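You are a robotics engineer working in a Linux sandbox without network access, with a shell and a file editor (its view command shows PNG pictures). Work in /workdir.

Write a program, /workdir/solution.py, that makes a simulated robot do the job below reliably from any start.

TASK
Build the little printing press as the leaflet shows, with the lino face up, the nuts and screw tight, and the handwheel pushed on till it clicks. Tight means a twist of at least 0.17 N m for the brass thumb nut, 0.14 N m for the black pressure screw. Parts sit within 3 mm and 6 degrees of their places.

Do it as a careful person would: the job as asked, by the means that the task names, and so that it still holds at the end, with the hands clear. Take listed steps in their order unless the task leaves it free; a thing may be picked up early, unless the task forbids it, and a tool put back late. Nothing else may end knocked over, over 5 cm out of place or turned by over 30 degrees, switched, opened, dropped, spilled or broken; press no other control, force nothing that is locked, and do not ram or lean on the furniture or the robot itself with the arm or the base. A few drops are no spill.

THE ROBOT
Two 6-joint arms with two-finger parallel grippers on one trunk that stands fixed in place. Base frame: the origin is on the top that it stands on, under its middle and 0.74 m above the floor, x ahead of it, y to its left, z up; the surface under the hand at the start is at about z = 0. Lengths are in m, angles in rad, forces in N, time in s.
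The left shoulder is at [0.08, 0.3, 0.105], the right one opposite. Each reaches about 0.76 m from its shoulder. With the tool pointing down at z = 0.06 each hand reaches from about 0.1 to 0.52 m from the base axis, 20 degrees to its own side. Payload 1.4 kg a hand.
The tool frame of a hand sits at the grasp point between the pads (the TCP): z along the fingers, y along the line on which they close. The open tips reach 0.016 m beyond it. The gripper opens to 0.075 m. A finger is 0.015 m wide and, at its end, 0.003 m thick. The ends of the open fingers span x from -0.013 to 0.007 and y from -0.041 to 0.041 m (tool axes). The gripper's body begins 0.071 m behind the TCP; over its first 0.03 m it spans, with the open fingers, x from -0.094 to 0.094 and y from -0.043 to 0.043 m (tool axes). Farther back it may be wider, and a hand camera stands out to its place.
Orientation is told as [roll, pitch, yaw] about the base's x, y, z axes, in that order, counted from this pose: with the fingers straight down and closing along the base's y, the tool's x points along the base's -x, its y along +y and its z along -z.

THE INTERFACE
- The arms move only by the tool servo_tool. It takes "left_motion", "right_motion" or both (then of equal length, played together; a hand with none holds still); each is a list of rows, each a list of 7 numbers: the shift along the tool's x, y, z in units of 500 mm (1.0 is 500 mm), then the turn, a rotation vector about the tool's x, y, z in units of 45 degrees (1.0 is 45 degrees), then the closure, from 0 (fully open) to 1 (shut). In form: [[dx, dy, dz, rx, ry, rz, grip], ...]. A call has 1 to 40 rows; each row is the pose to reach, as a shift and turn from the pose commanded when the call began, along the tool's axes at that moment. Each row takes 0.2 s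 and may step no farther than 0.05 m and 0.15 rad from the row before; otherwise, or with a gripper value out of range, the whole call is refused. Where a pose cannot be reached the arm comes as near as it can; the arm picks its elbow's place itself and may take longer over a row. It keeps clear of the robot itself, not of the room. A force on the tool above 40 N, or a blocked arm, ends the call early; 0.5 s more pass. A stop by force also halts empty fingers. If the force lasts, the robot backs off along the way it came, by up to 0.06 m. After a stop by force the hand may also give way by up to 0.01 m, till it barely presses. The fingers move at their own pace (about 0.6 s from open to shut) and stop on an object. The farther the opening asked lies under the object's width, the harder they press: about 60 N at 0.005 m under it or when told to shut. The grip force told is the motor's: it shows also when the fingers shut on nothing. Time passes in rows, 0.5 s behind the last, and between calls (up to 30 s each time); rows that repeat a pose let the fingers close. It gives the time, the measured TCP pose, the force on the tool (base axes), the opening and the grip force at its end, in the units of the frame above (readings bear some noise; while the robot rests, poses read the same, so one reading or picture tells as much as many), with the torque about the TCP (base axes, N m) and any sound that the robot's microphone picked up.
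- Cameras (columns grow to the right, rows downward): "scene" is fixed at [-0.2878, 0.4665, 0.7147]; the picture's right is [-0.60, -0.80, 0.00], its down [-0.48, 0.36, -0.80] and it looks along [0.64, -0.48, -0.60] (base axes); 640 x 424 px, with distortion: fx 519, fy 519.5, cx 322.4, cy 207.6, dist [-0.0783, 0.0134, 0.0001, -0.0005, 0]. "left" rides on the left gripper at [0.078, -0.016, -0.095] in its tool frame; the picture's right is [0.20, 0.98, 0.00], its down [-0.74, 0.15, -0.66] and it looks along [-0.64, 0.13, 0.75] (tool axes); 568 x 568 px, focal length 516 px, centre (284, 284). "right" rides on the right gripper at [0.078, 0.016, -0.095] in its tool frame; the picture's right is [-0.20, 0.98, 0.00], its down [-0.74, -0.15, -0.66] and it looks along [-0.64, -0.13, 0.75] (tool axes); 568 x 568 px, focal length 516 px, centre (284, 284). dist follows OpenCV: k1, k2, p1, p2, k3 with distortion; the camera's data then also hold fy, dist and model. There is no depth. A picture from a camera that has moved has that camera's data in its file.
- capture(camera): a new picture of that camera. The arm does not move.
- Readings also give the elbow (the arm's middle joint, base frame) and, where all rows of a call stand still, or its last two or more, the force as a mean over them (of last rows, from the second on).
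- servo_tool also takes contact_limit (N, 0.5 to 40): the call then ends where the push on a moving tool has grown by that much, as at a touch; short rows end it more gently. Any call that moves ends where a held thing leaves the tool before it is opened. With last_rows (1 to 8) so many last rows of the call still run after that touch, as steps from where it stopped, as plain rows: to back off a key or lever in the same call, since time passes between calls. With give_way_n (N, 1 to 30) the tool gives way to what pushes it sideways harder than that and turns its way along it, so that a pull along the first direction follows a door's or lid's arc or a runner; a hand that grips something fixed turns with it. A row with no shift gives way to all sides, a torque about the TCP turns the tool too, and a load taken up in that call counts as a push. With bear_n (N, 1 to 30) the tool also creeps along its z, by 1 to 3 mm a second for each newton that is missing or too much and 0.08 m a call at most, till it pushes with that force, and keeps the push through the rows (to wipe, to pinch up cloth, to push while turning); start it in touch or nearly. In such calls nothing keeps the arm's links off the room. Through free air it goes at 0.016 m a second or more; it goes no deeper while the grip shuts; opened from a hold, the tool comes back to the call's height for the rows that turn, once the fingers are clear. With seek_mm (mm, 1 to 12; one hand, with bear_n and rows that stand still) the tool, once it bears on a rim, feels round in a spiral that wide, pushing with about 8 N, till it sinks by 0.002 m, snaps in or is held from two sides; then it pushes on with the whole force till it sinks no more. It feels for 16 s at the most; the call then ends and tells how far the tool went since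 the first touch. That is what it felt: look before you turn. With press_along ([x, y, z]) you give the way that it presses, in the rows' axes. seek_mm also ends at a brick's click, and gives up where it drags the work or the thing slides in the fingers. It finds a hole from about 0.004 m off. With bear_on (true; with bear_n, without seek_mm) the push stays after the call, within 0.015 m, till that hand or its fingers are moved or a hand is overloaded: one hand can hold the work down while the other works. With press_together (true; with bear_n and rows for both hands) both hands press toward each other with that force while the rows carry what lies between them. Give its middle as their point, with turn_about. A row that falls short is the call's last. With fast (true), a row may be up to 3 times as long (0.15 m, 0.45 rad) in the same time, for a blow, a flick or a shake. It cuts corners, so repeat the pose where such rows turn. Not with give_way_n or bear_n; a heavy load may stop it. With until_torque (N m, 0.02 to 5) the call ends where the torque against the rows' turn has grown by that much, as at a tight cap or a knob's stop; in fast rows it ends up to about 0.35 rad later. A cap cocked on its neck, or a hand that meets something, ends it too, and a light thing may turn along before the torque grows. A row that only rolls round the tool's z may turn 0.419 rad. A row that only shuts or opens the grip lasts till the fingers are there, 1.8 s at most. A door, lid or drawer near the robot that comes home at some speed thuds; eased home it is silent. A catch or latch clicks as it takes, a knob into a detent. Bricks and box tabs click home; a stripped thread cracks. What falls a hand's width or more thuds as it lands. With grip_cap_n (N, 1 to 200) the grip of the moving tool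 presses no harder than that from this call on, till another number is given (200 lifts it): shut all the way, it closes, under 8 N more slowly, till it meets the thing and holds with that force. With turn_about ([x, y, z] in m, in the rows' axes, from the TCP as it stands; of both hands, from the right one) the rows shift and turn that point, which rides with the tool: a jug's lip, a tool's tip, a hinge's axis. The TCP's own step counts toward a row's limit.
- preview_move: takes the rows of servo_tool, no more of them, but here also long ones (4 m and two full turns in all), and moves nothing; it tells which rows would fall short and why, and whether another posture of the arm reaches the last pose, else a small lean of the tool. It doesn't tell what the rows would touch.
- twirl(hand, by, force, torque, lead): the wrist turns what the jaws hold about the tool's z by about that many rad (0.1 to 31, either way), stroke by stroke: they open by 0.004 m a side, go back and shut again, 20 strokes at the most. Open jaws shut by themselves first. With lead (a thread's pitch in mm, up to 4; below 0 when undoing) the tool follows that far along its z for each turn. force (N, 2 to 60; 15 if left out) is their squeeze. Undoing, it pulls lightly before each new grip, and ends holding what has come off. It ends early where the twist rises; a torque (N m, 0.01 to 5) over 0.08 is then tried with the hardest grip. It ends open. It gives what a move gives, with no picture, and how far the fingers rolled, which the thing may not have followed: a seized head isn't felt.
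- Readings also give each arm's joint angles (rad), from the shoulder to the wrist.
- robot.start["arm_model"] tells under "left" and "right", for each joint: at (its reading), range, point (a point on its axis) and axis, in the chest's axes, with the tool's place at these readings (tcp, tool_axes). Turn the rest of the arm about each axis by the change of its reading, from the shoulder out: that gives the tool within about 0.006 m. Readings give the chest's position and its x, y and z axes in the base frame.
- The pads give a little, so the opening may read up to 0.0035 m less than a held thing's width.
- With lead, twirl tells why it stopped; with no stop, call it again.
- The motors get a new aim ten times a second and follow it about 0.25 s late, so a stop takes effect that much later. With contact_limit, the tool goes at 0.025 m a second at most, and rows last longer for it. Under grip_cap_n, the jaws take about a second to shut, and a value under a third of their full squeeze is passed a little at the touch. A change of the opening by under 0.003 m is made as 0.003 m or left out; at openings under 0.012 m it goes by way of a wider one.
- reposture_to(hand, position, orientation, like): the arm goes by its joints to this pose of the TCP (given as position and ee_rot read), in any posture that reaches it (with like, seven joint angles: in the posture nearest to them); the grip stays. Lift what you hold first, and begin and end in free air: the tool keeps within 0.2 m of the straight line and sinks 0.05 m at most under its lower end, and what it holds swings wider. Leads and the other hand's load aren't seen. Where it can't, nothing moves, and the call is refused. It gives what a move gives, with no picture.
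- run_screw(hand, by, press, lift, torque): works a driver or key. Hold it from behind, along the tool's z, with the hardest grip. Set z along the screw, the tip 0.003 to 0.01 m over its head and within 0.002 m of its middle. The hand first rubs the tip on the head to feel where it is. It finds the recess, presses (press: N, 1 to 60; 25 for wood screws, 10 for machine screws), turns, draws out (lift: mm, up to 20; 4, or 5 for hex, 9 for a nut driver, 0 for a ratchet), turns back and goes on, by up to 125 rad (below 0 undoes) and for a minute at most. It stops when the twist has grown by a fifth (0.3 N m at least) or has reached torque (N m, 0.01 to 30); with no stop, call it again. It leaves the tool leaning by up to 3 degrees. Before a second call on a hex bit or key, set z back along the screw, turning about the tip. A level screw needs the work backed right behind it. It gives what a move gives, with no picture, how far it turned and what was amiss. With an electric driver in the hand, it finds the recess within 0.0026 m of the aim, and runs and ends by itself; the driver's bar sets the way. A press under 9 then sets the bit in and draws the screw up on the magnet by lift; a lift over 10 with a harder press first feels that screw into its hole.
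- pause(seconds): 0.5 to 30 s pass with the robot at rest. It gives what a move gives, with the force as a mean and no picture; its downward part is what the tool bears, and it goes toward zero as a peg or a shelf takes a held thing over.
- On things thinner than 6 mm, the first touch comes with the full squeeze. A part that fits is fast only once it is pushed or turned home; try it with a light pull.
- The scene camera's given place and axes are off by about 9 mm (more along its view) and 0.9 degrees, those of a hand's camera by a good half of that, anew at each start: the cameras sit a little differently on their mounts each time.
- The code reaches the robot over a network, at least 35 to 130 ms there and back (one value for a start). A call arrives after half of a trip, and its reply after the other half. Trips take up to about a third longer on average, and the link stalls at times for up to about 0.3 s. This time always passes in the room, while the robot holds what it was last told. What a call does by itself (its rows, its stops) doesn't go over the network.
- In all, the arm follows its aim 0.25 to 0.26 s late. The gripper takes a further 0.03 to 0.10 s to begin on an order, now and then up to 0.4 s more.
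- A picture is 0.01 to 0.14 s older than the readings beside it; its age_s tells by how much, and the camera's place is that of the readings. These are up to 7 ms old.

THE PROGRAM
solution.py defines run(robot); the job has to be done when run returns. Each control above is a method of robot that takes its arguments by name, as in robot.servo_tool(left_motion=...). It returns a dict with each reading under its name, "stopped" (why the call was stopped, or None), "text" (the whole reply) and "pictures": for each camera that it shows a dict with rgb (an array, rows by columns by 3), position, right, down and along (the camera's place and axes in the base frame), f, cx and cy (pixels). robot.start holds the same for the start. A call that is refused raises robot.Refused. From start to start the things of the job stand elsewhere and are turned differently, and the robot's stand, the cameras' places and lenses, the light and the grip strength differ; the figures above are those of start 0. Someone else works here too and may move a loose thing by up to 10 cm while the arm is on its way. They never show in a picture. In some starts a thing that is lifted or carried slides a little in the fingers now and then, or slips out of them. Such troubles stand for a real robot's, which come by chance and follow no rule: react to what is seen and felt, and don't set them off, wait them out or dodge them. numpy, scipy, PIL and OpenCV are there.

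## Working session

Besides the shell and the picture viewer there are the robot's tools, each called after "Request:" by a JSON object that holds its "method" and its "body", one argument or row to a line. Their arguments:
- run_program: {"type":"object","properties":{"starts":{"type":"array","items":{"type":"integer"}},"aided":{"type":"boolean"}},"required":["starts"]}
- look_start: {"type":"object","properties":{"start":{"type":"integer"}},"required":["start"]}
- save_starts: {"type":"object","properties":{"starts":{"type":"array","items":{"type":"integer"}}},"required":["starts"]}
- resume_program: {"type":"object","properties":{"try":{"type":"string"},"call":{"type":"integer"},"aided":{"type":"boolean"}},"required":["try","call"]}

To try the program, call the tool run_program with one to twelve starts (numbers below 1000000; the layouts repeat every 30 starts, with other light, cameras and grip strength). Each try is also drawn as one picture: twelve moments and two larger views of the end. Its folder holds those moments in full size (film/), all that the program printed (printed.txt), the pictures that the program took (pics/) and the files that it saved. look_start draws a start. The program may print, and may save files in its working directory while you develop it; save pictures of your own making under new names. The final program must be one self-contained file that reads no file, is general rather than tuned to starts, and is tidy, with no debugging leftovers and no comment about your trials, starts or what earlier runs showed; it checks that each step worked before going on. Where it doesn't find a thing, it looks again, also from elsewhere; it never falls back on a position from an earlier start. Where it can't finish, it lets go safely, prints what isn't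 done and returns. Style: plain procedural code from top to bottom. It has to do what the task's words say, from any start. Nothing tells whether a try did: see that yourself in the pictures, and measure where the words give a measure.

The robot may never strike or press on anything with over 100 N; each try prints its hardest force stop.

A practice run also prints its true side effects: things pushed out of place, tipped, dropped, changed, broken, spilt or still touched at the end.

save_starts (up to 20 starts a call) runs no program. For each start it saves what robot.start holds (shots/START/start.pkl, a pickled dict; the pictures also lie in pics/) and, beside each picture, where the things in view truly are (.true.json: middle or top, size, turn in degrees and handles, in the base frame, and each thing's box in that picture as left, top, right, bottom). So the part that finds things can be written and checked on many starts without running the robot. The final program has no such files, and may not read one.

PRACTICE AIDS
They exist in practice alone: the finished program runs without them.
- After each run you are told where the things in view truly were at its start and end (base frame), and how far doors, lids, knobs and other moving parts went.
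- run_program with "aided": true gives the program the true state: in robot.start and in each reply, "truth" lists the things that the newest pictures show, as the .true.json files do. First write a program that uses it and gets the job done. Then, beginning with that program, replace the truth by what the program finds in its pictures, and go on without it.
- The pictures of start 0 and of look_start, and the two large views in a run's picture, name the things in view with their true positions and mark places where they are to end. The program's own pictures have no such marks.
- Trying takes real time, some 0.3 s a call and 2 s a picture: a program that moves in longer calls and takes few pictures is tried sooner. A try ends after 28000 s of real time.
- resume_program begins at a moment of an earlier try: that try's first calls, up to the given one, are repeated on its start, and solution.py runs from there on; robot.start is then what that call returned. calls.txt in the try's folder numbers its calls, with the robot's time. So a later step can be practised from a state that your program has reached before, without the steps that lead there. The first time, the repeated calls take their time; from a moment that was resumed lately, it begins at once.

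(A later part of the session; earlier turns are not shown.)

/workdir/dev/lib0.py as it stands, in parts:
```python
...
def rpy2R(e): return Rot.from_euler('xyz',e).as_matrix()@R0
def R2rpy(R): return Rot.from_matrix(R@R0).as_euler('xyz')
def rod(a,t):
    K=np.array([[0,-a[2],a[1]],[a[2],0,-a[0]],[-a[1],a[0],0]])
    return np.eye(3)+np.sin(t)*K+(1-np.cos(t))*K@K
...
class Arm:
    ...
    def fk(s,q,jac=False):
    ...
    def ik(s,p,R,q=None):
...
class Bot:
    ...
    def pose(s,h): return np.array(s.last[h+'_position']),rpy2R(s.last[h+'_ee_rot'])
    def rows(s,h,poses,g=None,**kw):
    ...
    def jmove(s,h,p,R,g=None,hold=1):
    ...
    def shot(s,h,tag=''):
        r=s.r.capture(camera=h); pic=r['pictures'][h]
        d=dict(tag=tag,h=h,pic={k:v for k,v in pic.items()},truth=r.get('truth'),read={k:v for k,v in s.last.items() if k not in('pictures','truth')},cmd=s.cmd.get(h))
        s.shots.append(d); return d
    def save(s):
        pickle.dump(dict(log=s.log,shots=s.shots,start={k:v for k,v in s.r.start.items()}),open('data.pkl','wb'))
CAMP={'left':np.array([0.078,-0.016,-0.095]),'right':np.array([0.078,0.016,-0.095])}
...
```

View /workdir/pics/a.png

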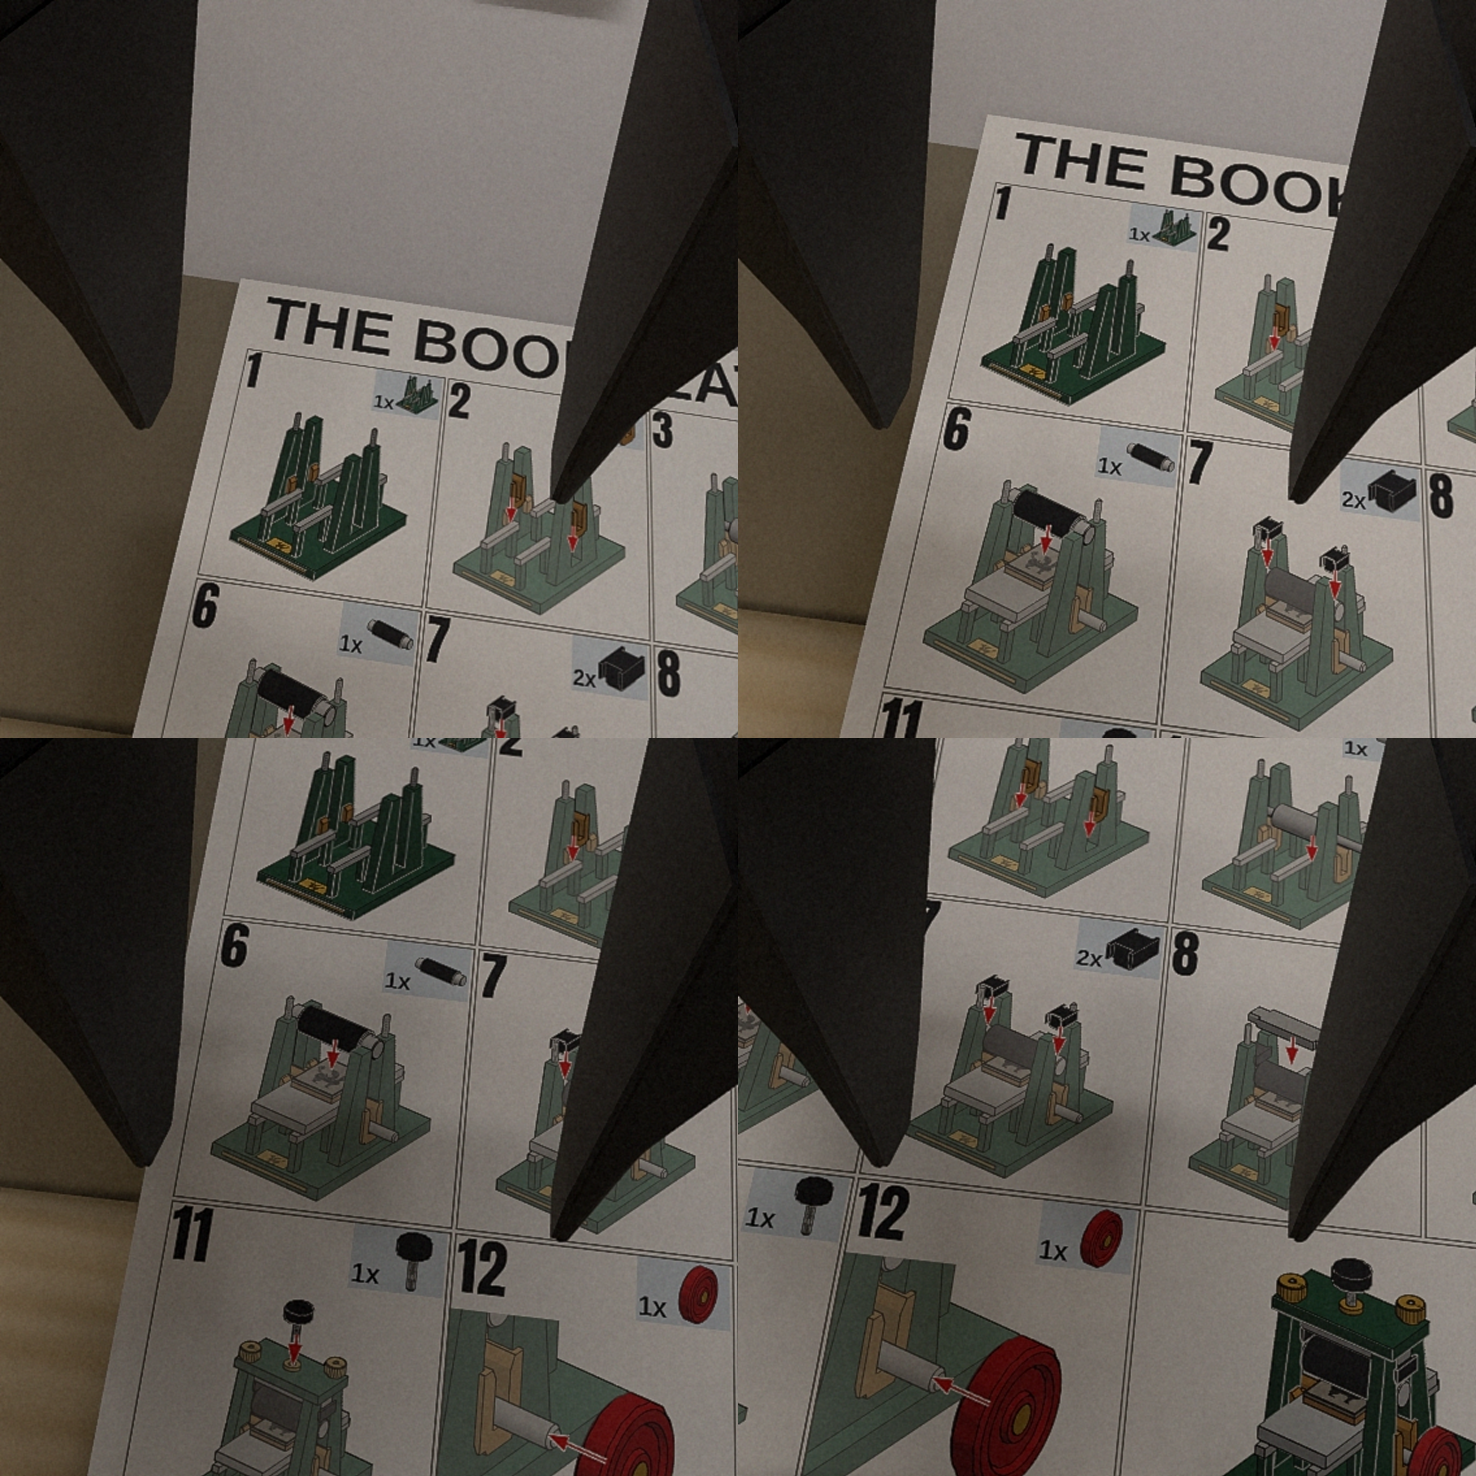

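```bash
cd /workdir; cat >> dev/lib0.py <<'E'
CAMA={'left':np.array([[0.2,0.98,0],[-0.74,0.15,-0.66],[-0.64,0.13,0.75]]),'right':np.array([[-0.2,0.98,0],[-0.74,-0.15,-0.66],[-0.64,-0.13,0.75]])}
def viewpose(h,target,dist,R,row=200):
    ray=CAMA[h][2]+CAMA[h][1]*(row-284)/516; ray/=np.linalg.norm(ray)
    return np.array(target)-R@(CAMP[h]+ray*dist),R
E
cat dev/lib0.py > solution.py; cat >> solution.py <<'E'
def run(robot):
    b=Bot(robot)
    T=robot.start['truth']; T=T['things'] if isinstance(T,dict) else T
    F=np.array([t['centre'] for t in T if t['name']=='press frame'][0])
    def view(h,t,d,pi,yaw,roll=0,row=200):
        R=rpy2R([0,-pi,yaw])@rod([0,0,1],roll)
        p,R=viewpose(h,t,d,R,row); print(h,p.round(3))
        if b.jmove(h,p,R): b.shot(h)
    b.jmove('right',[0.25,-0.35,0.2],rpy2R([0,-0.3,0]))
    b.jmove('left',[0.3,0.25,0.2],rpy2R([0,-0.3,0]))
    view('left',F,0.29,0.25,-0.7,row=170)
    view('left',F,0.29,0.25,-0.7,-0.7,row=170)
    view('left',F,0.29,0.3,-0.7,0.8,row=170)
    b.jmove('left',[0.25,0.3,0.2],rpy2R([0,-0.3,0]))
    view('right',F,0.29,0.25,0.7,row=170)
    view('right',F,0.29,0.25,0.7,0.7,row=170)
    view('right',F,0.29,0.3,0.7,-0.8,row=170)
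    view('right',F,0.27,0.4,0.7,-1.6,row=170)
    view('right',F+[0,0,0.03],0.2,0.25,0.7,0,row=120)
    b.jmove('right',[0.25,-0.35,0.2],rpy2R([0,-0.3,0]))
    for t in T:
        c=np.array(t['centre']); h='left' if c[1]>F[1]+0.03 else 'right'
        if t['name'] in('press frame','press parts board') or 'box' not in t and 0: continue
        if abs(c[1]-F[1])<0.15 and abs(c[0]-F[0])<0.13: continue
        print(t['name'])
        az=np.arctan2(c[1]-(0.3 if h=='left' else -0.3),c[0]-0.06)
        for roll in(-0.9,0.9):
            if abs(c[1]-F[1])<0.2 and c[0]>F[0]-0.1: roll*=0.3
            view(h,c,0.19,0.0,az,roll,row=120)
    b.save()
E
```

```text
(no output)
```

Request:
{"method": "run_program", "body": {
  "starts": [6],
  "aided": true
}}

```text
start 6: the program ran to its end; ended at 112 s after 68 calls; force stops 0; side effects: none; picture: runs/007_start6/film.png
truly, at the start (base frame, m): bronze fork bearing middle [0.258, 0.113, 0.024], turned -132.0 degrees; black pressure block middle [0.456, 0.225, 0.014], turned -87.0 degrees; bronze fork bearing middle [0.144, 0.274, 0.02], turned 115.0 degrees; black pressure block middle [0.269, 0.033, 0.014], turned -22.0 degrees; steel roller middle [0.21, -0.287, 0.026], turned 155.0 degrees; press bed middle [0.34, 0.22, 0.021], turned -90.0 degrees; lino block middle [0.163, 0.201, 0.013], turned 144.0 degrees; black rubber roller middle [0.3, -0.275, 0.026], turned 175.0 degrees; steel yoke middle [0.35, 0.085, 0.021], turned -90.0 degrees; green bridge plate middle [0.388, -0.289, 0.023], turned -49.0 degrees; brass thumb nut middle [0.333, -0.383, 0.013], turned 23.0 degrees; brass thumb nut middle [0.406, -0.419, 0.013], turned -167.0 degrees; black pressure screw middle [0.42,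 0.153, 0.021], turned 151.0 degrees; red handwheel middle [0.276, -0.392, 0.034], turned -180.0 degrees; press frame middle [0.33, -0.08, 0.079], turned -90.0 degrees; press parts board middle [0.31, -0.08, 0.015], turned -90.0 degrees
truly, at the end (base frame, m): bronze fork bearing middle [0.258, 0.113, 0.024], turned -132.0 degrees; black pressure block middle [0.456, 0.225, 0.014], turned -87.0 degrees; bronze fork bearing middle [0.144, 0.274, 0.02], turned 115.0 degrees; black pressure block middle [0.269, 0.033, 0.014], turned -22.0 degrees; steel roller middle [0.21, -0.287, 0.026], turned 155.0 degrees; press bed middle [0.34, 0.22, 0.021], turned -90.0 degrees; lino block middle [0.163, 0.201, 0.013], turned 144.0 degrees; black rubber roller middle [0.3, -0.275, 0.026], turned 175.0 degrees; steel yoke middle [0.35, 0.085, 0.021], turned -90.0 degrees; green bridge plate middle [0.388, -0.289, 0.023], turned -49.0 degrees; brass thumb nut middle [0.333, -0.383, 0.013], turned 23.0 degrees; brass thumb nut middle [0.406, -0.419, 0.013], turned -167.0 degrees; black pressure screw middle [0.42, 0.153, 0.021], turned 151.0 degrees; red handwheel middle [0.276, -0.392, 0.034], turned -180.0 degrees; blue relief ink can middle [0.512, 0.58, 0.027], turned -90.0 degrees; folded red t-shirt middle [0.25, -0.615, 0.031], turned -89.0 degrees
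left [ 0.25  -0.027  0.22 ]
UNREACH left [ 0.24963544 -0.02742183  0.21965831] [ 0.   -0.25 -0.7 ] [1.04 0.49 0.8  1.62 1.65 0.33]
left [ 0.243 -0.067  0.225]
UNREACH left [ 0.24304336 -0.06681024  0.22485013] [-0.16 -0.19  0.02] [1.05 0.58 0.64 1.69 1.66 1.04]
left [0.28  0.006 0.217]
right [ 0.25  -0.133  0.22 ]
right [ 0.243 -0.093  0.225]
right [ 0.28  -0.166  0.217]
right [ 0.313 -0.158  0.207]
right [ 0.314 -0.094  0.195]
bronze fork bearing
left [0.262 0.112 0.104]
left [0.261 0.11  0.104]
black pressure block
left [0.459 0.229 0.094]
left [0.459 0.222 0.094]
bronze fork bearing
left [0.147 0.277 0.1  ]
STOP None ["left hand out of reach, approached as far as the arm can: row 15 (row 15: the arm would meet the robot's body; short by 0.013 m and 0.07 rad)"]
left [0.147 0.27  0.1  ]
STOP None ["left hand out of reach, approached as far as the arm can: row 6 (row 6: the arm would meet the robot's body; short by 0.0 m and 0.052 rad)"]
steel roller
right [ 0.213 -0.284  0.106]
right [ 0.212 -0.291  0.106]
press bed
left [0.343 0.223 0.101]
left [0.343 0.216 0.101]
lino block
left [0.167 0.203 0.093]
left [0.164 0.197 0.093]
black rubber roller
right [ 0.304 -0.274  0.106]
right [ 0.304 -0.277  0.106]
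steel yoke
left [0.354 0.084 0.101]
left [0.354 0.082 0.101]
green bridge plate
right [ 0.391 -0.286  0.103]
right [ 0.39  -0.293  0.103]
brass thumb nut
right [ 0.337 -0.381  0.093]
right [ 0.334 -0.387  0.093]
brass thumb nut
right [ 0.41  -0.418  0.093]
right [ 0.406 -0.423  0.093]
black pressure screw
left [0.423 0.156 0.101]
left [0.422 0.149 0.101]
red handwheel
right [ 0.28  -0.391  0.114]
right [ 0.276 -0.397  0.114]
```

```bash
cd /workdir; cat > dev/mont.py <<'E'
import pickle,cv2,numpy as np,sys
def load(run):
    import glob
    return pickle.load(open(glob.glob(f'/workdir/runs/{int(run):03d}_*/data.pkl')[0],'rb'))
def bright(im,g=0.6):
    return (255*(im/255.)**g).astype(np.uint8)
def mont(ims,cols,path='/workdir/pics/a.png'):
    H=max(i.shape[0] for i in ims);W=max(i.shape[1] for i in ims)
    ims=[np.pad(i,((0,H-i.shape[0]),(0,W-i.shape[1]),(0,0))) for i in ims]
    while len(ims)%cols: ims.append(ims[0]*0)
    cv2.imwrite(path,np.vstack([np.hstack(ims[i:i+cols]) for i in range(0,len(ims),cols)])[...,::-1])
E
cd dev; python3 -c "
from mont import *
S=load(7)['shots']; print(len(S))
mont([cv2.resize(bright(s['pic']['rgb'][:400,60:500][::-1,::-1]),None,fx=1.4,fy=1.4,interpolation=cv2.INTER_CUBIC) for s in S[:6]],3)
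mont([bright(s['pic']['rgb'][:260,130:430][::-1,::-1]) for s in S[6:]],6,'/workdir/pics/b.png')
"
```

```text
32
```

View /workdir/pics/a.png

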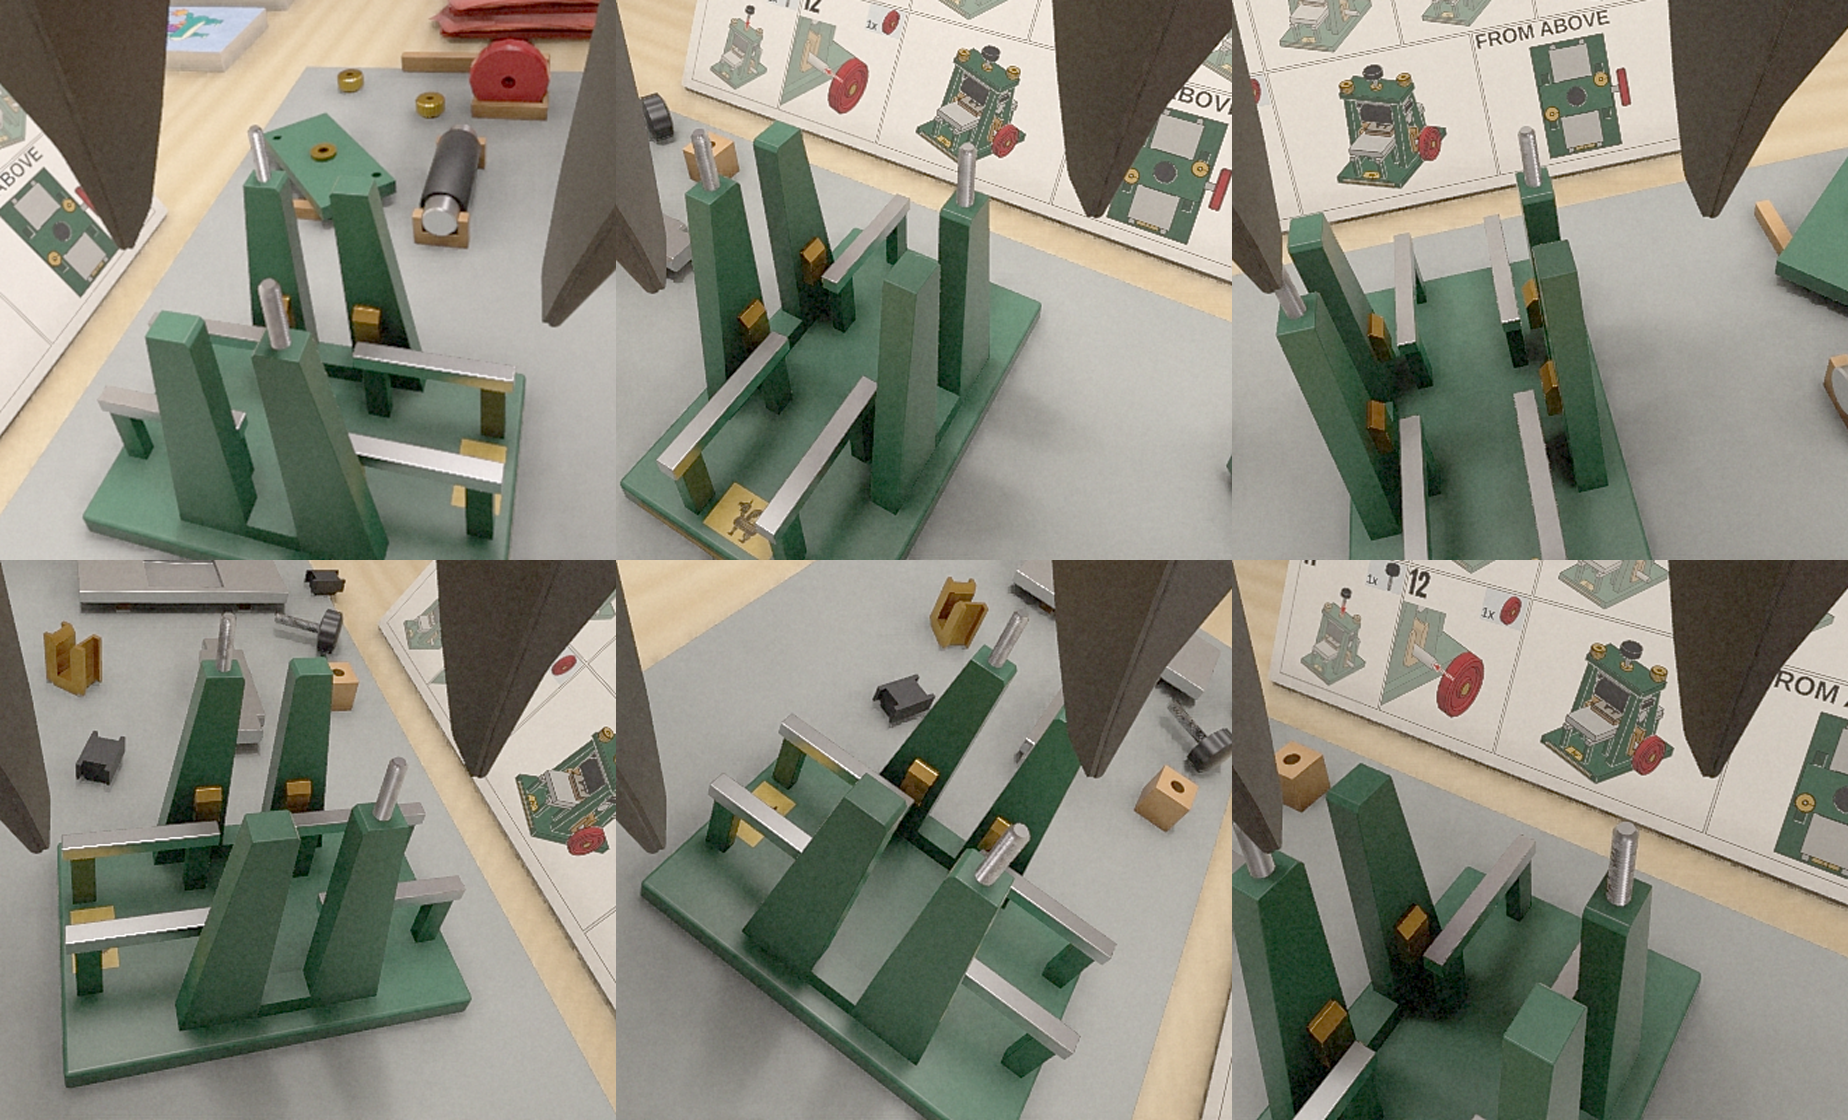

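View /workdir/pics/b.png

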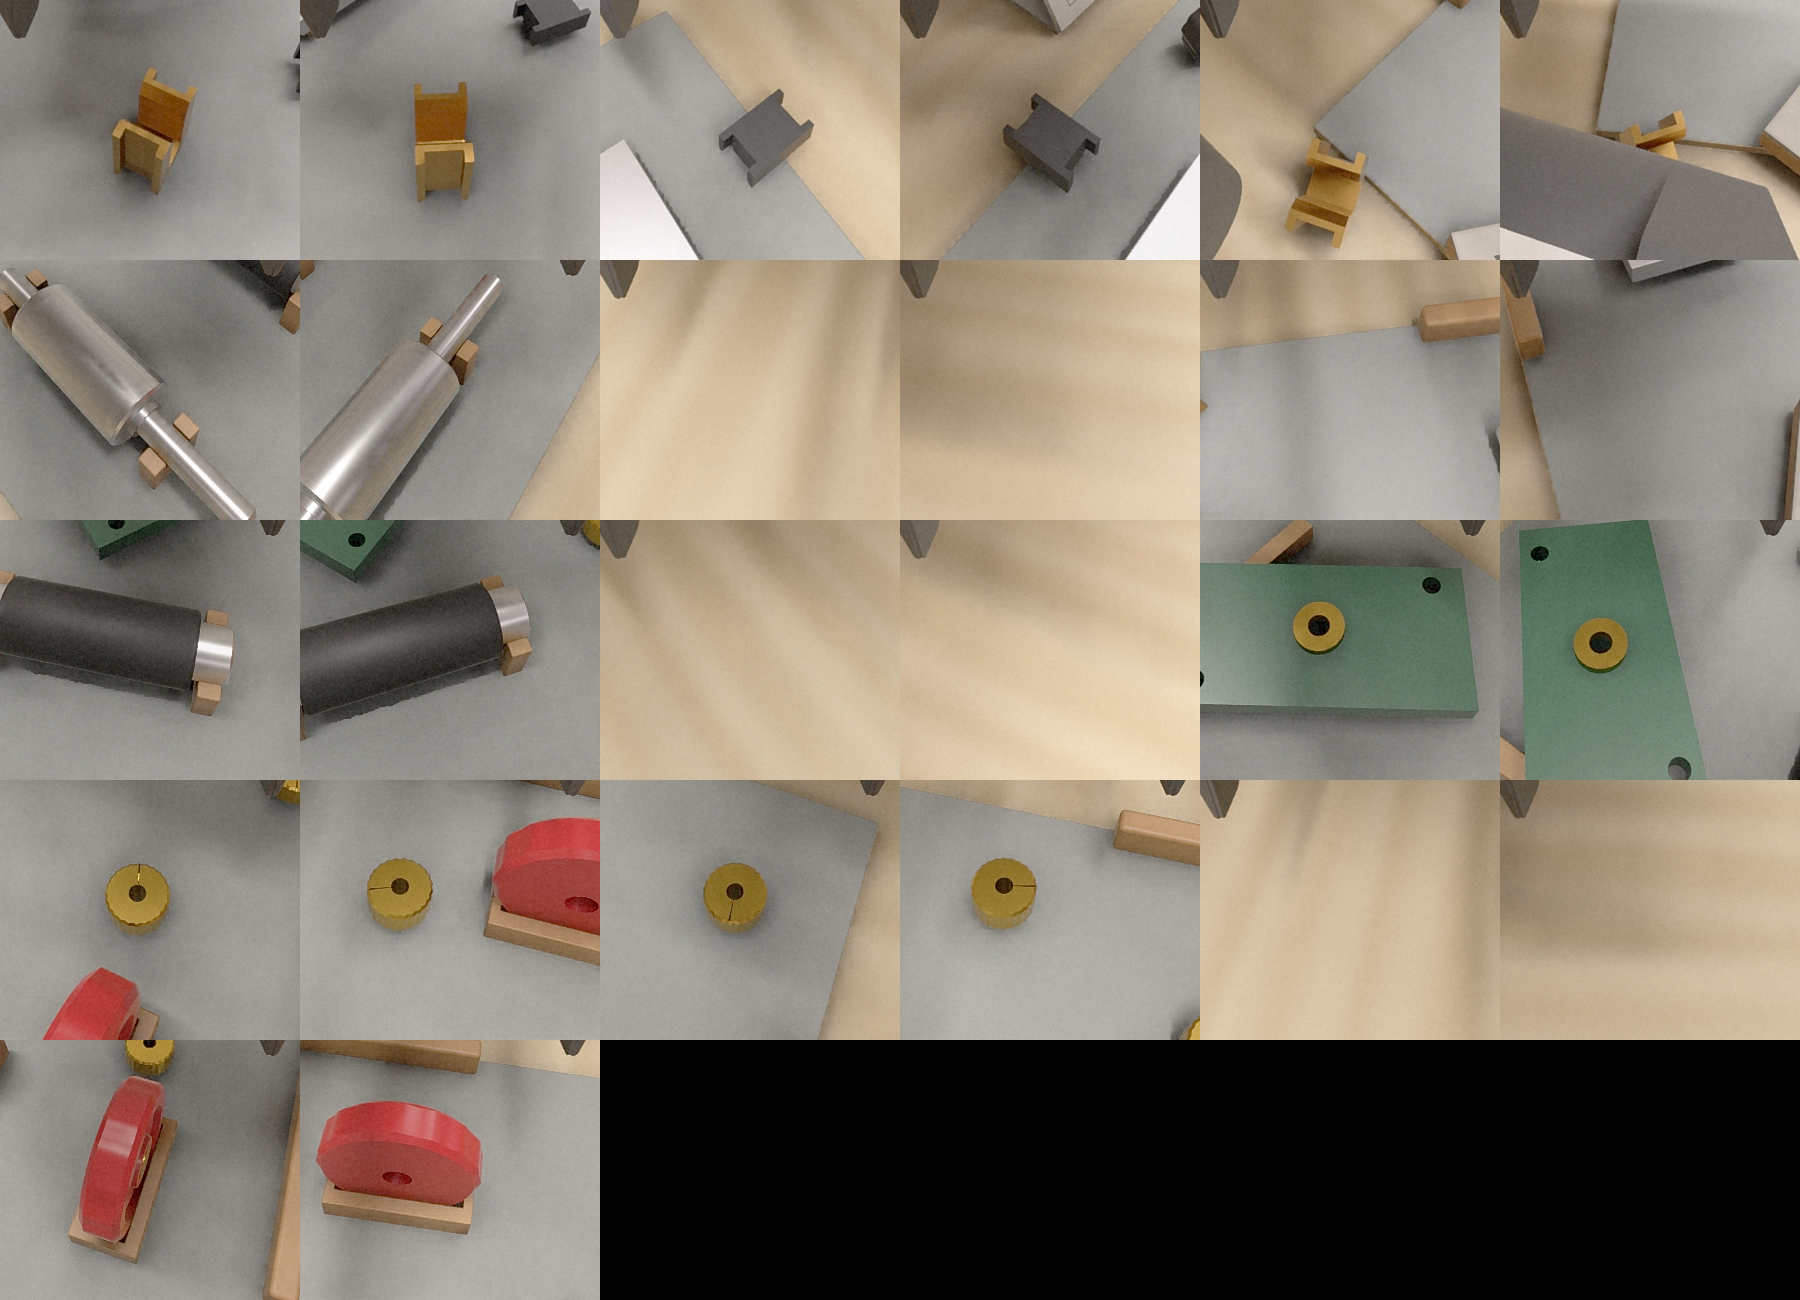

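```bash
cd /workdir; cat dev/lib0.py > solution.py; cat >> solution.py <<'E'
def run(robot):
    b=Bot(robot)
    h='left'; a=b.arm[h]
    p=np.array([0.36,0.25,0.15]);R=rpy2R([0,-0.3,-0.2])
    r=robot.reposture_to(hand=h,position=list(p),orientation=list(R2rpy(R))); b.last=r; b.cmd[h]=(p,R)
    print(r['text'])
    q0,_=a.ik(p,R); print(q0.round(4), b.q(h)-q0)
    print(robot.preview_move(left_motion=[[0,0,-0.5,0,0,0,0]])['text'])
    print(robot.preview_move(left_motion=[[0,0,0,0,0,0,0]]))
    out=[]
    # all joints together, triangle wave in small steps
    seq=list(np.arange(0,0.07,0.006))+list(np.arange(0.066,-0.07,-0.006))+list(np.arange(-0.066,0.03,0.006))
    for s in seq:
        q=q0+s
        b.rows(h,[a.fk(q)])
        qm,_=a.ik(*b.pose(h),q)
        out.append(np.r_[s,qm-q0,b.q(h)-q0,b.last[h+'_wrist_force'],b.last['time']])
    t=time.time()
    r=robot.pause(seconds=3); b.last=r; print(b.q(h)-q0)
    np.save('tri.npy',np.array(out))
    # big steps
    for s in (0.1,-0.1,0.05,-0.05,0,0.2,0):
        p,R=a.fk(q0+s*np.array([1,-0.5,1,1,1,1])); b.jmove(h,p,R,hold=0); e=b.q(h)-a.ik(p,R)[0]
        b.last=robot.pause(seconds=1); print(s,e.round(3),(b.q(h)-a.ik(p,R)[0]).round(3))
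    b.save()
E
```

```text
(no output)
```

Request:
{"method": "run_program", "body": {
  "starts": [6,2]
}}

```text
start 6: the program ran to its end; ended at 62 s after 69 calls; force stops 0; side effects: none; picture: runs/008_start6/film.png
truly, at the start (base frame, m): bronze fork bearing middle [0.258, 0.113, 0.024], turned -132.0 degrees; black pressure block middle [0.456, 0.225, 0.014], turned -87.0 degrees; bronze fork bearing middle [0.144, 0.274, 0.02], turned 115.0 degrees; black pressure block middle [0.269, 0.033, 0.014], turned -22.0 degrees; steel roller middle [0.21, -0.287, 0.026], turned 155.0 degrees; press bed middle [0.34, 0.22, 0.021], turned -90.0 degrees; lino block middle [0.163, 0.201, 0.013], turned 144.0 degrees; black rubber roller middle [0.3, -0.275, 0.026], turned 175.0 degrees; steel yoke middle [0.35, 0.085, 0.021], turned -90.0 degrees; green bridge plate middle [0.388, -0.289, 0.023], turned -49.0 degrees; brass thumb nut middle [0.333, -0.383, 0.013], turned 23.0 degrees; brass thumb nut middle [0.406, -0.419, 0.013], turned -167.0 degrees; black pressure screw middle [0.42, 0.153, 0.021], turned 151.0 degrees; red handwheel middle [0.276, -0.392, 0.034], turned -180.0 degrees; press frame middle [0.33, -0.08, 0.079], turned -90.0 degrees; press parts board middle [0.31, -0.08, 0.015], turned -90.0 degrees
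truly, at the end (base frame, m): bronze fork bearing middle [0.258, 0.113, 0.024], turned -132.0 degrees; black pressure block middle [0.456, 0.225, 0.014], turned -87.0 degrees; bronze fork bearing middle [0.144, 0.274, 0.02], turned 115.0 degrees; black pressure block middle [0.269, 0.033, 0.014], turned -22.0 degrees; steel roller middle [0.21, -0.287, 0.026], turned 155.0 degrees; press bed middle [0.34, 0.22, 0.021], turned -90.0 degrees; lino block middle [0.163, 0.201, 0.013], turned 144.0 degrees; black rubber roller middle [0.3, -0.275, 0.026], turned 175.0 degrees; steel yoke middle [0.35, 0.085, 0.021], turned -90.0 degrees; green bridge plate middle [0.388, -0.289, 0.023], turned -49.0 degrees; brass thumb nut middle [0.333, -0.383, 0.013], turned 23.0 degrees; brass thumb nut middle [0.406, -0.419, 0.013], turned -167.0 degrees; black pressure screw middle [0.42, 0.153, 0.021], turned 151.0 degrees; red handwheel middle [0.276, -0.392, 0.034], turned -180.0 degrees; press frame middle [0.33, -0.08, 0.079], turned -90.0 degrees; press parts board middle [0.31, -0.08, 0.015], turned -90.0 degrees
time: 1.0
left_position: [0.3623, 0.2511, 0.1501]
left_ee_rot: [-0.002, -0.295, -0.19]
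left_wrist_force: [2.0, 0.0, 1.9]
left_wrist_torque: [0.03, 0.01, 0.01]
left_gripper_width: 0.0749
left_grasp_force: 0.1
left_joint angles: [0.159, 0.028, 0.0, 1.688, 1.133, 1.559, -0.031]
left_elbow: [0.0869, 0.296, 0.3691]
right_position: [0.3979, -0.2945, 0.1239]
right_ee_rot: [0.009, 0.014, -0.002]
right_wrist_force: [0.4, 0.0, 0.3]
right_wrist_torque: [-0.02, 0.03, -0.04]
right_gripper_width: 0.0749
right_grasp_force: 0.0
right_joint angles: [0.01, 0.445, 0.0, 1.285, 1.426, 1.562, 0.01]
right_elbow: [0.1939, -0.299, 0.343]
chest position: [-0.0, 0.0, 0.105]
chest axes: [[1.0, 0.0, 0.0], [0.0, 1.0, 0.0], [0.0, 0.0, 1.0]]
[ 0.1642  0.0154  1.7017  1.1246  1.5602 -0.0342] [-0.00523333  0.01259359 -0.01369317  0.00840826 -0.0011967   0.00318808]
left hand would fall short: row 1 (row 1: joint 4 at its end (1 is at the shoulder); short by 0.147 m and 0.0 rad; no clear posture reaches the last pose from here)
{'stopped': None, 'text': 'every row is in reach', 'every row is in reach': '', 'pictures': {}}
[0.02376667 0.01559359 0.02130683 0.02040826 0.0208033  0.02418808]
0.1 [-0.006  0.011 -0.011 -0.005 -0.009 -0.007] [-0.004  0.011 -0.011 -0.005 -0.011 -0.007]
-0.1 [ 0.001 -0.011  0.023  0.001  0.008  0.001] [-0.001 -0.011  0.021  0.     0.008  0.001]
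0.05 [-0.01   0.008 -0.003 -0.011 -0.01  -0.013] [-0.008  0.008 -0.003 -0.011 -0.01  -0.013]
-0.05 [ 0.005 -0.007  0.008  0.011  0.005  0.005] [ 0.005 -0.007  0.008  0.009  0.005  0.007]
0 [-0.005  0.016 -0.014 -0.004 -0.005 -0.01 ] [-0.003  0.015 -0.013 -0.004 -0.005 -0.01 ]
0.2 [-0.006  0.01  -0.014 -0.002 -0.008 -0.011] [-0.006  0.008 -0.01  -0.002 -0.008 -0.011]
0 [-0.002 -0.008  0.01   0.009  0.006  0.003] [-0.002 -0.006  0.007  0.009  0.007  0.003]

start 2: the program ran to its end; ended at 65 s after 69 calls; force stops 0; side effects: none; picture: runs/008_start2/film.png
truly, at the start (base frame, m): bronze fork bearing middle [0.198, 0.091, 0.018], turned 169.0 degrees; black pressure block middle [0.323, 0.212, 0.014], turned -17.0 degrees; bronze fork bearing middle [0.255, -0.035, 0.024], turned 109.0 degrees; black pressure block middle [0.452, 0.075, 0.014], turned -96.0 degrees; steel roller middle [0.26, -0.237, 0.026], turned 149.0 degrees; press bed middle [0.39, 0.27, 0.021], turned -90.0 degrees; lino block middle [0.199, 0.234, 0.011], turned -56.0 degrees; black rubber roller middle [0.35, -0.225, 0.026], turned 170.0 degrees; steel yoke middle [0.4, 0.135, 0.021], turned -90.0 degrees; green bridge plate middle [0.432, -0.269, 0.021], turned 90.0 degrees; brass thumb nut middle [0.356, -0.387, 0.013], turned 161.0 degrees; brass thumb nut middle [0.525, -0.388, 0.007], turned 13.0 degrees; black pressure screw middle [0.466, 0.159, 0.021], turned -169.0 degrees; red handwheel middle [0.326, -0.342, 0.034], turned -180.0 degrees; press frame middle [0.38, -0.03, 0.079], turned -90.0 degrees; press parts board middle [0.36, -0.03, 0.015], turned -90.0 degrees
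truly, at the end (base frame, m): bronze fork bearing middle [0.198, 0.091, 0.018], turned 169.0 degrees; black pressure block middle [0.323, 0.212, 0.014], turned -17.0 degrees; bronze fork bearing middle [0.255, -0.035, 0.024], turned 109.0 degrees; black pressure block middle [0.452, 0.075, 0.014], turned -96.0 degrees; steel roller middle [0.26, -0.237, 0.026], turned 149.0 degrees; press bed middle [0.39, 0.27, 0.021], turned -90.0 degrees; lino block middle [0.199, 0.234, 0.011], turned -56.0 degrees; black rubber roller middle [0.35, -0.225, 0.026], turned 170.0 degrees; steel yoke middle [0.4, 0.135, 0.021], turned -90.0 degrees; green bridge plate middle [0.432, -0.269, 0.021], turned 90.0 degrees; brass thumb nut middle [0.356, -0.387, 0.013], turned 161.0 degrees; brass thumb nut middle [0.525, -0.388, 0.007], turned 13.0 degrees; black pressure screw middle [0.466, 0.159, 0.021], turned -169.0 degrees; red handwheel middle [0.326, -0.342, 0.034], turned -180.0 degrees; press frame middle [0.38, -0.03, 0.079], turned -90.0 degrees; press parts board middle [0.36, -0.03, 0.015], turned -90.0 degrees
time: 1.1
left_position: [0.3623, 0.2511, 0.1504]
left_ee_rot: [-0.005, -0.296, -0.187]
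left_wrist_force: [3.1, 1.6, 2.6]
left_wrist_torque: [0.01, 0.06, 0.02]
left_gripper_width: 0.075
left_grasp_force: 0.1
left_joint angles: [0.157, 0.026, 0.0, 1.689, 1.129, 1.557, -0.028]
left_elbow: [0.087, 0.296, 0.3691]
right_position: [0.3971, -0.2957, 0.1245]
right_ee_rot: [0.003, 0.014, -0.005]
right_wrist_force: [0.4, -0.3, -0.3]
right_wrist_torque: [-0.01, 0.0, 0.0]
right_gripper_width: 0.075
right_grasp_force: 0.1
right_joint angles: [0.009, 0.445, 0.0, 1.285, 1.428, 1.567, 0.014]
right_elbow: [0.1931, -0.2988, 0.343]
chest position: [0.0, -0.0002, 0.1048]
chest axes: [[1.0, 0.0, 0.0], [0.0, 1.0, 0.0], [0.0, 0.0, 1.0]]
[ 0.1638  0.0153  1.701   1.1253  1.5602 -0.0345] [-0.00679101  0.01069719 -0.0120399   0.00370082 -0.00317667  0.00653593]
left hand would fall short: row 1 (row 1: joint 4 at its end (1 is at the shoulder); short by 0.147 m and 0.0 rad; no clear posture reaches the last pose from here)
{'stopped': None, 'text': 'every row is in reach', 'every row is in reach': '', 'pictures': {}}
[0.02120899 0.01969719 0.0179601  0.01470082 0.01782333 0.01853593]
0.1 [-0.002  0.016 -0.009 -0.014 -0.005 -0.007] [ 0.001  0.012 -0.005 -0.012 -0.005 -0.004]
-0.1 [ 0.002 -0.009  0.015  0.012  0.008  0.004] [ 0.002 -0.009  0.013  0.012  0.008  0.004]
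0.05 [-0.006  0.003 -0.004 -0.009 -0.004 -0.005] [-0.006  0.003 -0.004 -0.004 -0.004 -0.005]
-0.05 [-0.001 -0.009  0.018  0.011  0.003 -0.001] [-0.001 -0.009  0.016  0.007  0.003 -0.001]
0 [-0.014  0.008 -0.003 -0.01  -0.012 -0.014] [-0.014  0.008 -0.003 -0.01  -0.014 -0.016]
0.2 [-0.01   0.006 -0.006 -0.013 -0.008 -0.008] [-0.008  0.005 -0.    -0.013 -0.009 -0.008]
0 [ 0.002 -0.005  0.011  0.009  0.007  0.005] [ 0.    -0.005  0.009  0.006  0.007  0.005]
```

```bash
cd /workdir; python3 -c "import matplotlib; print(matplotlib.__version__)"; python3 -c "
import numpy as np
np.set_printoptions(linewidth=200,suppress=True)
for r in ('008_start6',):
    o=np.load(f'runs/{r}/tri.npy')
    for x in o: print('%5.0f'%(x[0]*1000),((x[1:7]-x[0])*1000).round(1),((x[7:13]-x[1:7])*1000).round(1),x[13:])
"
```

```text
    0 [ -5.7  12.2 -13.9   6.7  -3.2   2.1] [0.5 0.4 0.2 1.7 2.  1.1] [3.7 0.1 1.9 1.9]
    6 [-2.9  7.5 -4.7  2.2 -4.1 -2.3] [ 0.7 -0.9  0.   0.3 -0.1  0.5] [4.  0.3 4.3 2.8]
   12 [-2.1  0.3 -8.3 -4.2 -4.9 -7.6] [ 0.9  0.3 -0.4  0.6 -0.3 -0.3] [1.3 0.6 0.3 3.6]
   18 [-6.1 -5.8 -6.1 -7.4 -8.4 -5.9] [-0.2  0.4 -1.6  0.8  1.2  1.1] [0.3 0.4 1.5 4.3]
   24 [ -7.4  -8.7  -9.5  -5.2  -7.7 -10.3] [-0.8 -0.7  2.8 -0.4 -2.5 -0.5] [1.2 0.3 1.4 5.1]
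   30 [-5.4 -5.9 -3.5 -2.9 -7.1 -7.7] [-0.9 -1.5  1.8  0.3 -0.1 -0.1] [-3.3  1.3 -1.1  5.8]
   36 [ -1.  -10.8  -2.6  -7.8  -4.4  -1.6] [-0.2 -0.6  1.9 -0.8 -1.8 -0.2] [-1.4  0.9  0.1  6.6]
   42 [ -3.5 -13.4  -1.4  -8.4  -8.5  -8.1] [-0.8 -0.  -0.3  0.8 -0.7  0.2] [0.5 0.8 2.1 7.3]
   48 [ -4.1 -13.1  -3.7  -7.1  -7.8  -4.9] [-0.1 -1.3  1.  -1.5 -0.4  0. ] [-0.1  1.7  2.8  8.2]
   54 [ -3.2 -11.7  -7.4  -4.6  -5.9  -4. ] [-0.   0.2  2.7 -1.  -1.3  0.2] [0.3 0.2 2.  8.9]
   60 [ -7.5 -11.2  -9.   -4.4  -9.2 -10.3] [-0.7  0.8  1.3 -0.2 -0.   0.4] [-0.5  1.3  0.9  9.7]
   66 [ -8.   -7.7  -5.3  -5.  -10.2  -4.8] [ 0.8  1.3 -1.3  1.4 -0.  -1. ] [-1.8  1.4 -0.6 10.4]
   66 [-7.2 -7.8 -5.2 -5.1 -9.4 -7. ] [ 0.   1.4 -1.5  1.5 -0.8  1.2] [ 0.7  0.4  0.7 11.2]
   60 [-4.  -1.3 -0.1  2.3 -4.4 -0.8] [-0.2  0.9 -0.6  0.1 -1.8  0.9] [-1.   0.5 -0.2 11.9]
   54 [1.9 4.8 5.3 6.9 1.7 6.1] [-0.1 -1.2  0.  -0.5 -1.9  0. ] [ 1.1  0.6 -0.7 12.7]
   48 [ 3.9 10.6  2.2 10.8  4.8  3.2] [-0.2 -1.   0.1 -0.4 -0.  -0. ] [ 2.8 -1.3  0.1 13.4]
   42 [ 2.3 15.1  4.9 11.3  7.3  4.6] [-0.5 -0.5  2.4  0.1 -0.5 -0.4] [-2.9 -1.2 -3.1 14.2]
   36 [ 1.6 10.9  8.   8.9  2.7 -1. ] [-0.8 -1.3  1.3 -1.5  0.1  1.2] [ 1.  -1.4 -1.5 14.9]
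   30 [ 3.   4.3 11.   2.5  6.6  4.4] [-0.2  1.3 -0.7 -0.1  2.2 -0.2] [ 1.9 -1.3  0.1 15.7]
   24 [4.2 8.9 7.5 7.4 9.2 8.6] [-0.4  0.7 -0.2 -1.  -0.4 -0.4] [-1.1 -1.2 -2.5 16.4]
   18 [ 1.9 14.3  3.4  8.   4.   4.5] [ 0.9 -0.7  0.9 -0.6  0.8  1.6] [ 2.8 -1.5  0.1 17.2]
   12 [4.6 9.5 7.4 5.7 5.8 2.6] [ 1.1  0.1  1.9 -1.3  0.   0.6] [ 4.  -1.4  0.7 17.9]
    6 [ 3.8 12.5  9.2  6.9  5.8  5.9] [-1.   1.1 -0.9  0.5  1.  -0.7] [-3.2 -0.7 -3.9 18.7]
    0 [ 4.5 13.4  8.2  6.3  6.9  3.1] [ 0.2 -0.8  0.2  0.1  1.9  1.1] [-0.7 -0.2 -1.6 19.4]
   -6 [ 1.5 13.8  5.1 11.2  2.5  6.3] [ 1.3 -0.2 -0.8  1.2  2.3  0.9] [-0.5 -0.5 -2.6 20.2]
  -12 [ 0.6 10.6 10.1  6.8  1.3 -1.6] [ 1.1 -0.   0.2 -0.4  2.5  2.8] [-1.2 -1.6 -2.4 21. ]
  -18 [1.4 7.1 9.  5.4 5.5 5.5] [ 0.4  0.5  0.3 -0.   0.4 -0.3] [ 0.7 -0.9 -0.1 21.7]
  -24 [ 6.1 13.   6.8  8.7 12.5  4.9] [ 0.6 -1.4 -0.5  0.7 -0.7 -0.7] [-0.5 -1.1 -1.6 22.5]
  -30 [ 5.4 12.5  7.2  6.4  7.6  4. ] [ 0.4  0.1  0.1 -0.   0.2 -0.8] [ 1.  -1.7 -1.3 23.2]
  -36 [6.1 9.6 8.3 5.5 7.1 7.4] [-0.3  1.  -0.  -0.1 -0.3 -2.2] [-2.6 -0.5 -3.7 24.1]
  -42 [ 6.  13.3  1.3 10.2  9.7  8.3] [-1.2 -0.7  1.   0.2 -0.9 -0.1] [ 2.9 -2.1  1.1 24.9]
  -48 [ 5.4 12.8  7.9  8.8  7.7  3.1] [0.4 0.8 0.4 0.6 2.1 0.1] [ 0.1 -0.9 -0.9 25.7]
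  -54 [ 2.6 11.3  8.7  9.   6.4  3.6] [ 0.1 -0.7  1.6 -0.6 -1.6 -1.4] [ 1.4 -0.7 -1.3 26.4]
  -60 [ 6.6 14.7  4.5 10.3  8.8  4. ] [ 1.2 -1.1  1.8  0.1  1.   1.2] [ 1.6 -0.8 -1.2 27.2]
  -66 [ 7.5  6.2 11.1  2.4 10.3  9.4] [ 0.2  0.4 -0.8  2.  -0.5  1.8] [ 1.3 -0.9 -0.1 28.1]
  -66 [ 6.4  6.4 10.5  2.7 10.7 10.2] [ 0.4  0.2 -0.2  1.7 -0.9  1. ] [ 0.8  0.  -1.1 28.9]
  -60 [ 4.4  2.1  3.2 -1.5  4.5  3.2] [-0.6  0.5  1.1 -0.1 -1.6 -0. ] [-5.1  0.6 -4.5 29.7]
  -54 [-1.8 -3.7 -3.7 -4.8 -3.4 -3. ] [-0.5  0.3 -0.  -0.8  0.2  0.2] [-0.4 -0.1 -0.4 30.5]
  -48 [-1.3 -8.4 -9.2 -6.5  0.5 -2.7] [ 0.1 -1.   1.5 -0.1  0.3  0.9] [ 0.1  0.8  1.4 31.2]
  -42 [ -2.5 -11.5  -3.3  -8.3  -4.1  -7.9] [ 0.3  0.  -0.4 -1.2  0.9  0. ] [ 1.9  0.7  2.3 32. ]
  -36 [-4.  -5.5 -8.3 -3.7 -6.3 -4.3] [-0.2  0.   0.6 -0.9  0.1  1.5] [-1.3  0.6 -0.2 32.7]
  -30 [-1.7 -4.5 -7.  -1.7 -3.8  0.2] [-1.5  0.1  0.3  0.1 -1.4 -1. ] [ 1.7  1.6  1.9 33.6]
  -24 [-3.1 -8.1 -6.8 -5.5 -5.8 -5.5] [-1.1 -0.3  1.1 -1.1  0.6 -1.3] [ 0.7  0.8  2.2 34.3]
  -18 [-7.3 -8.6 -9.9 -5.1 -8.4 -5.6] [ 1.1 -0.8  2.3 -0.5 -1.8 -0.3] [ 0.8  0.1  1.8 35.1]
  -12 [ -7.8 -12.   -3.2  -7.9  -7.4  -9.6] [ 0.5 -0.4 -0.5  0.3 -1.8 -2.2] [ 1.8  0.1  2.6 35.8]
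   -6 [ -7.6  -7.3  -9.5  -4.5 -10.2  -7.3] [-0.7 -0.1  1.8 -0.1  1.   0.5] [-1.9  0.8  0.2 36.6]
   -0 [-3.7 -9.1 -7.  -4.6 -8.8 -9. ] [0.4 0.7 0.3 1.  0.6 1.1] [ 0.7  0.4  2.3 37.3]
    6 [ -1.6 -12.5  -1.8  -7.8  -5.4  -3.6] [-0.7  1.  -0.9  1.2 -0.8  0.8] [ 0.9  0.4  1.4 38.1]
   12 [ -0.4 -10.3  -6.2  -7.6  -4.   -0. ] [ 0.1 -0.1  1.5  0.  -1.2 -0.8] [-2.8  1.  -0.6 38.9]
   18 [ -0.7 -10.   -2.3  -9.   -2.6  -6.5] [ 0.5 -0.4 -0.4 -0.6  0.4  1.7] [-3.   0.8 -1.6 39.6]
   24 [ 0.4 -9.9 -4.1 -6.3 -2.   0.1] [-0.6  0.5  1.4 -1.2 -1.2  0.1] [-3.4  0.9 -1.3 40.5]Traceback (most recent call last):
  File "<string>", line 1, in <module>
    import matplotlib; print(matplotlib.__version__)
    ^^^^^^^^^^^^^^^^^
ModuleNotFoundError: No module named 'matplotlib'
```

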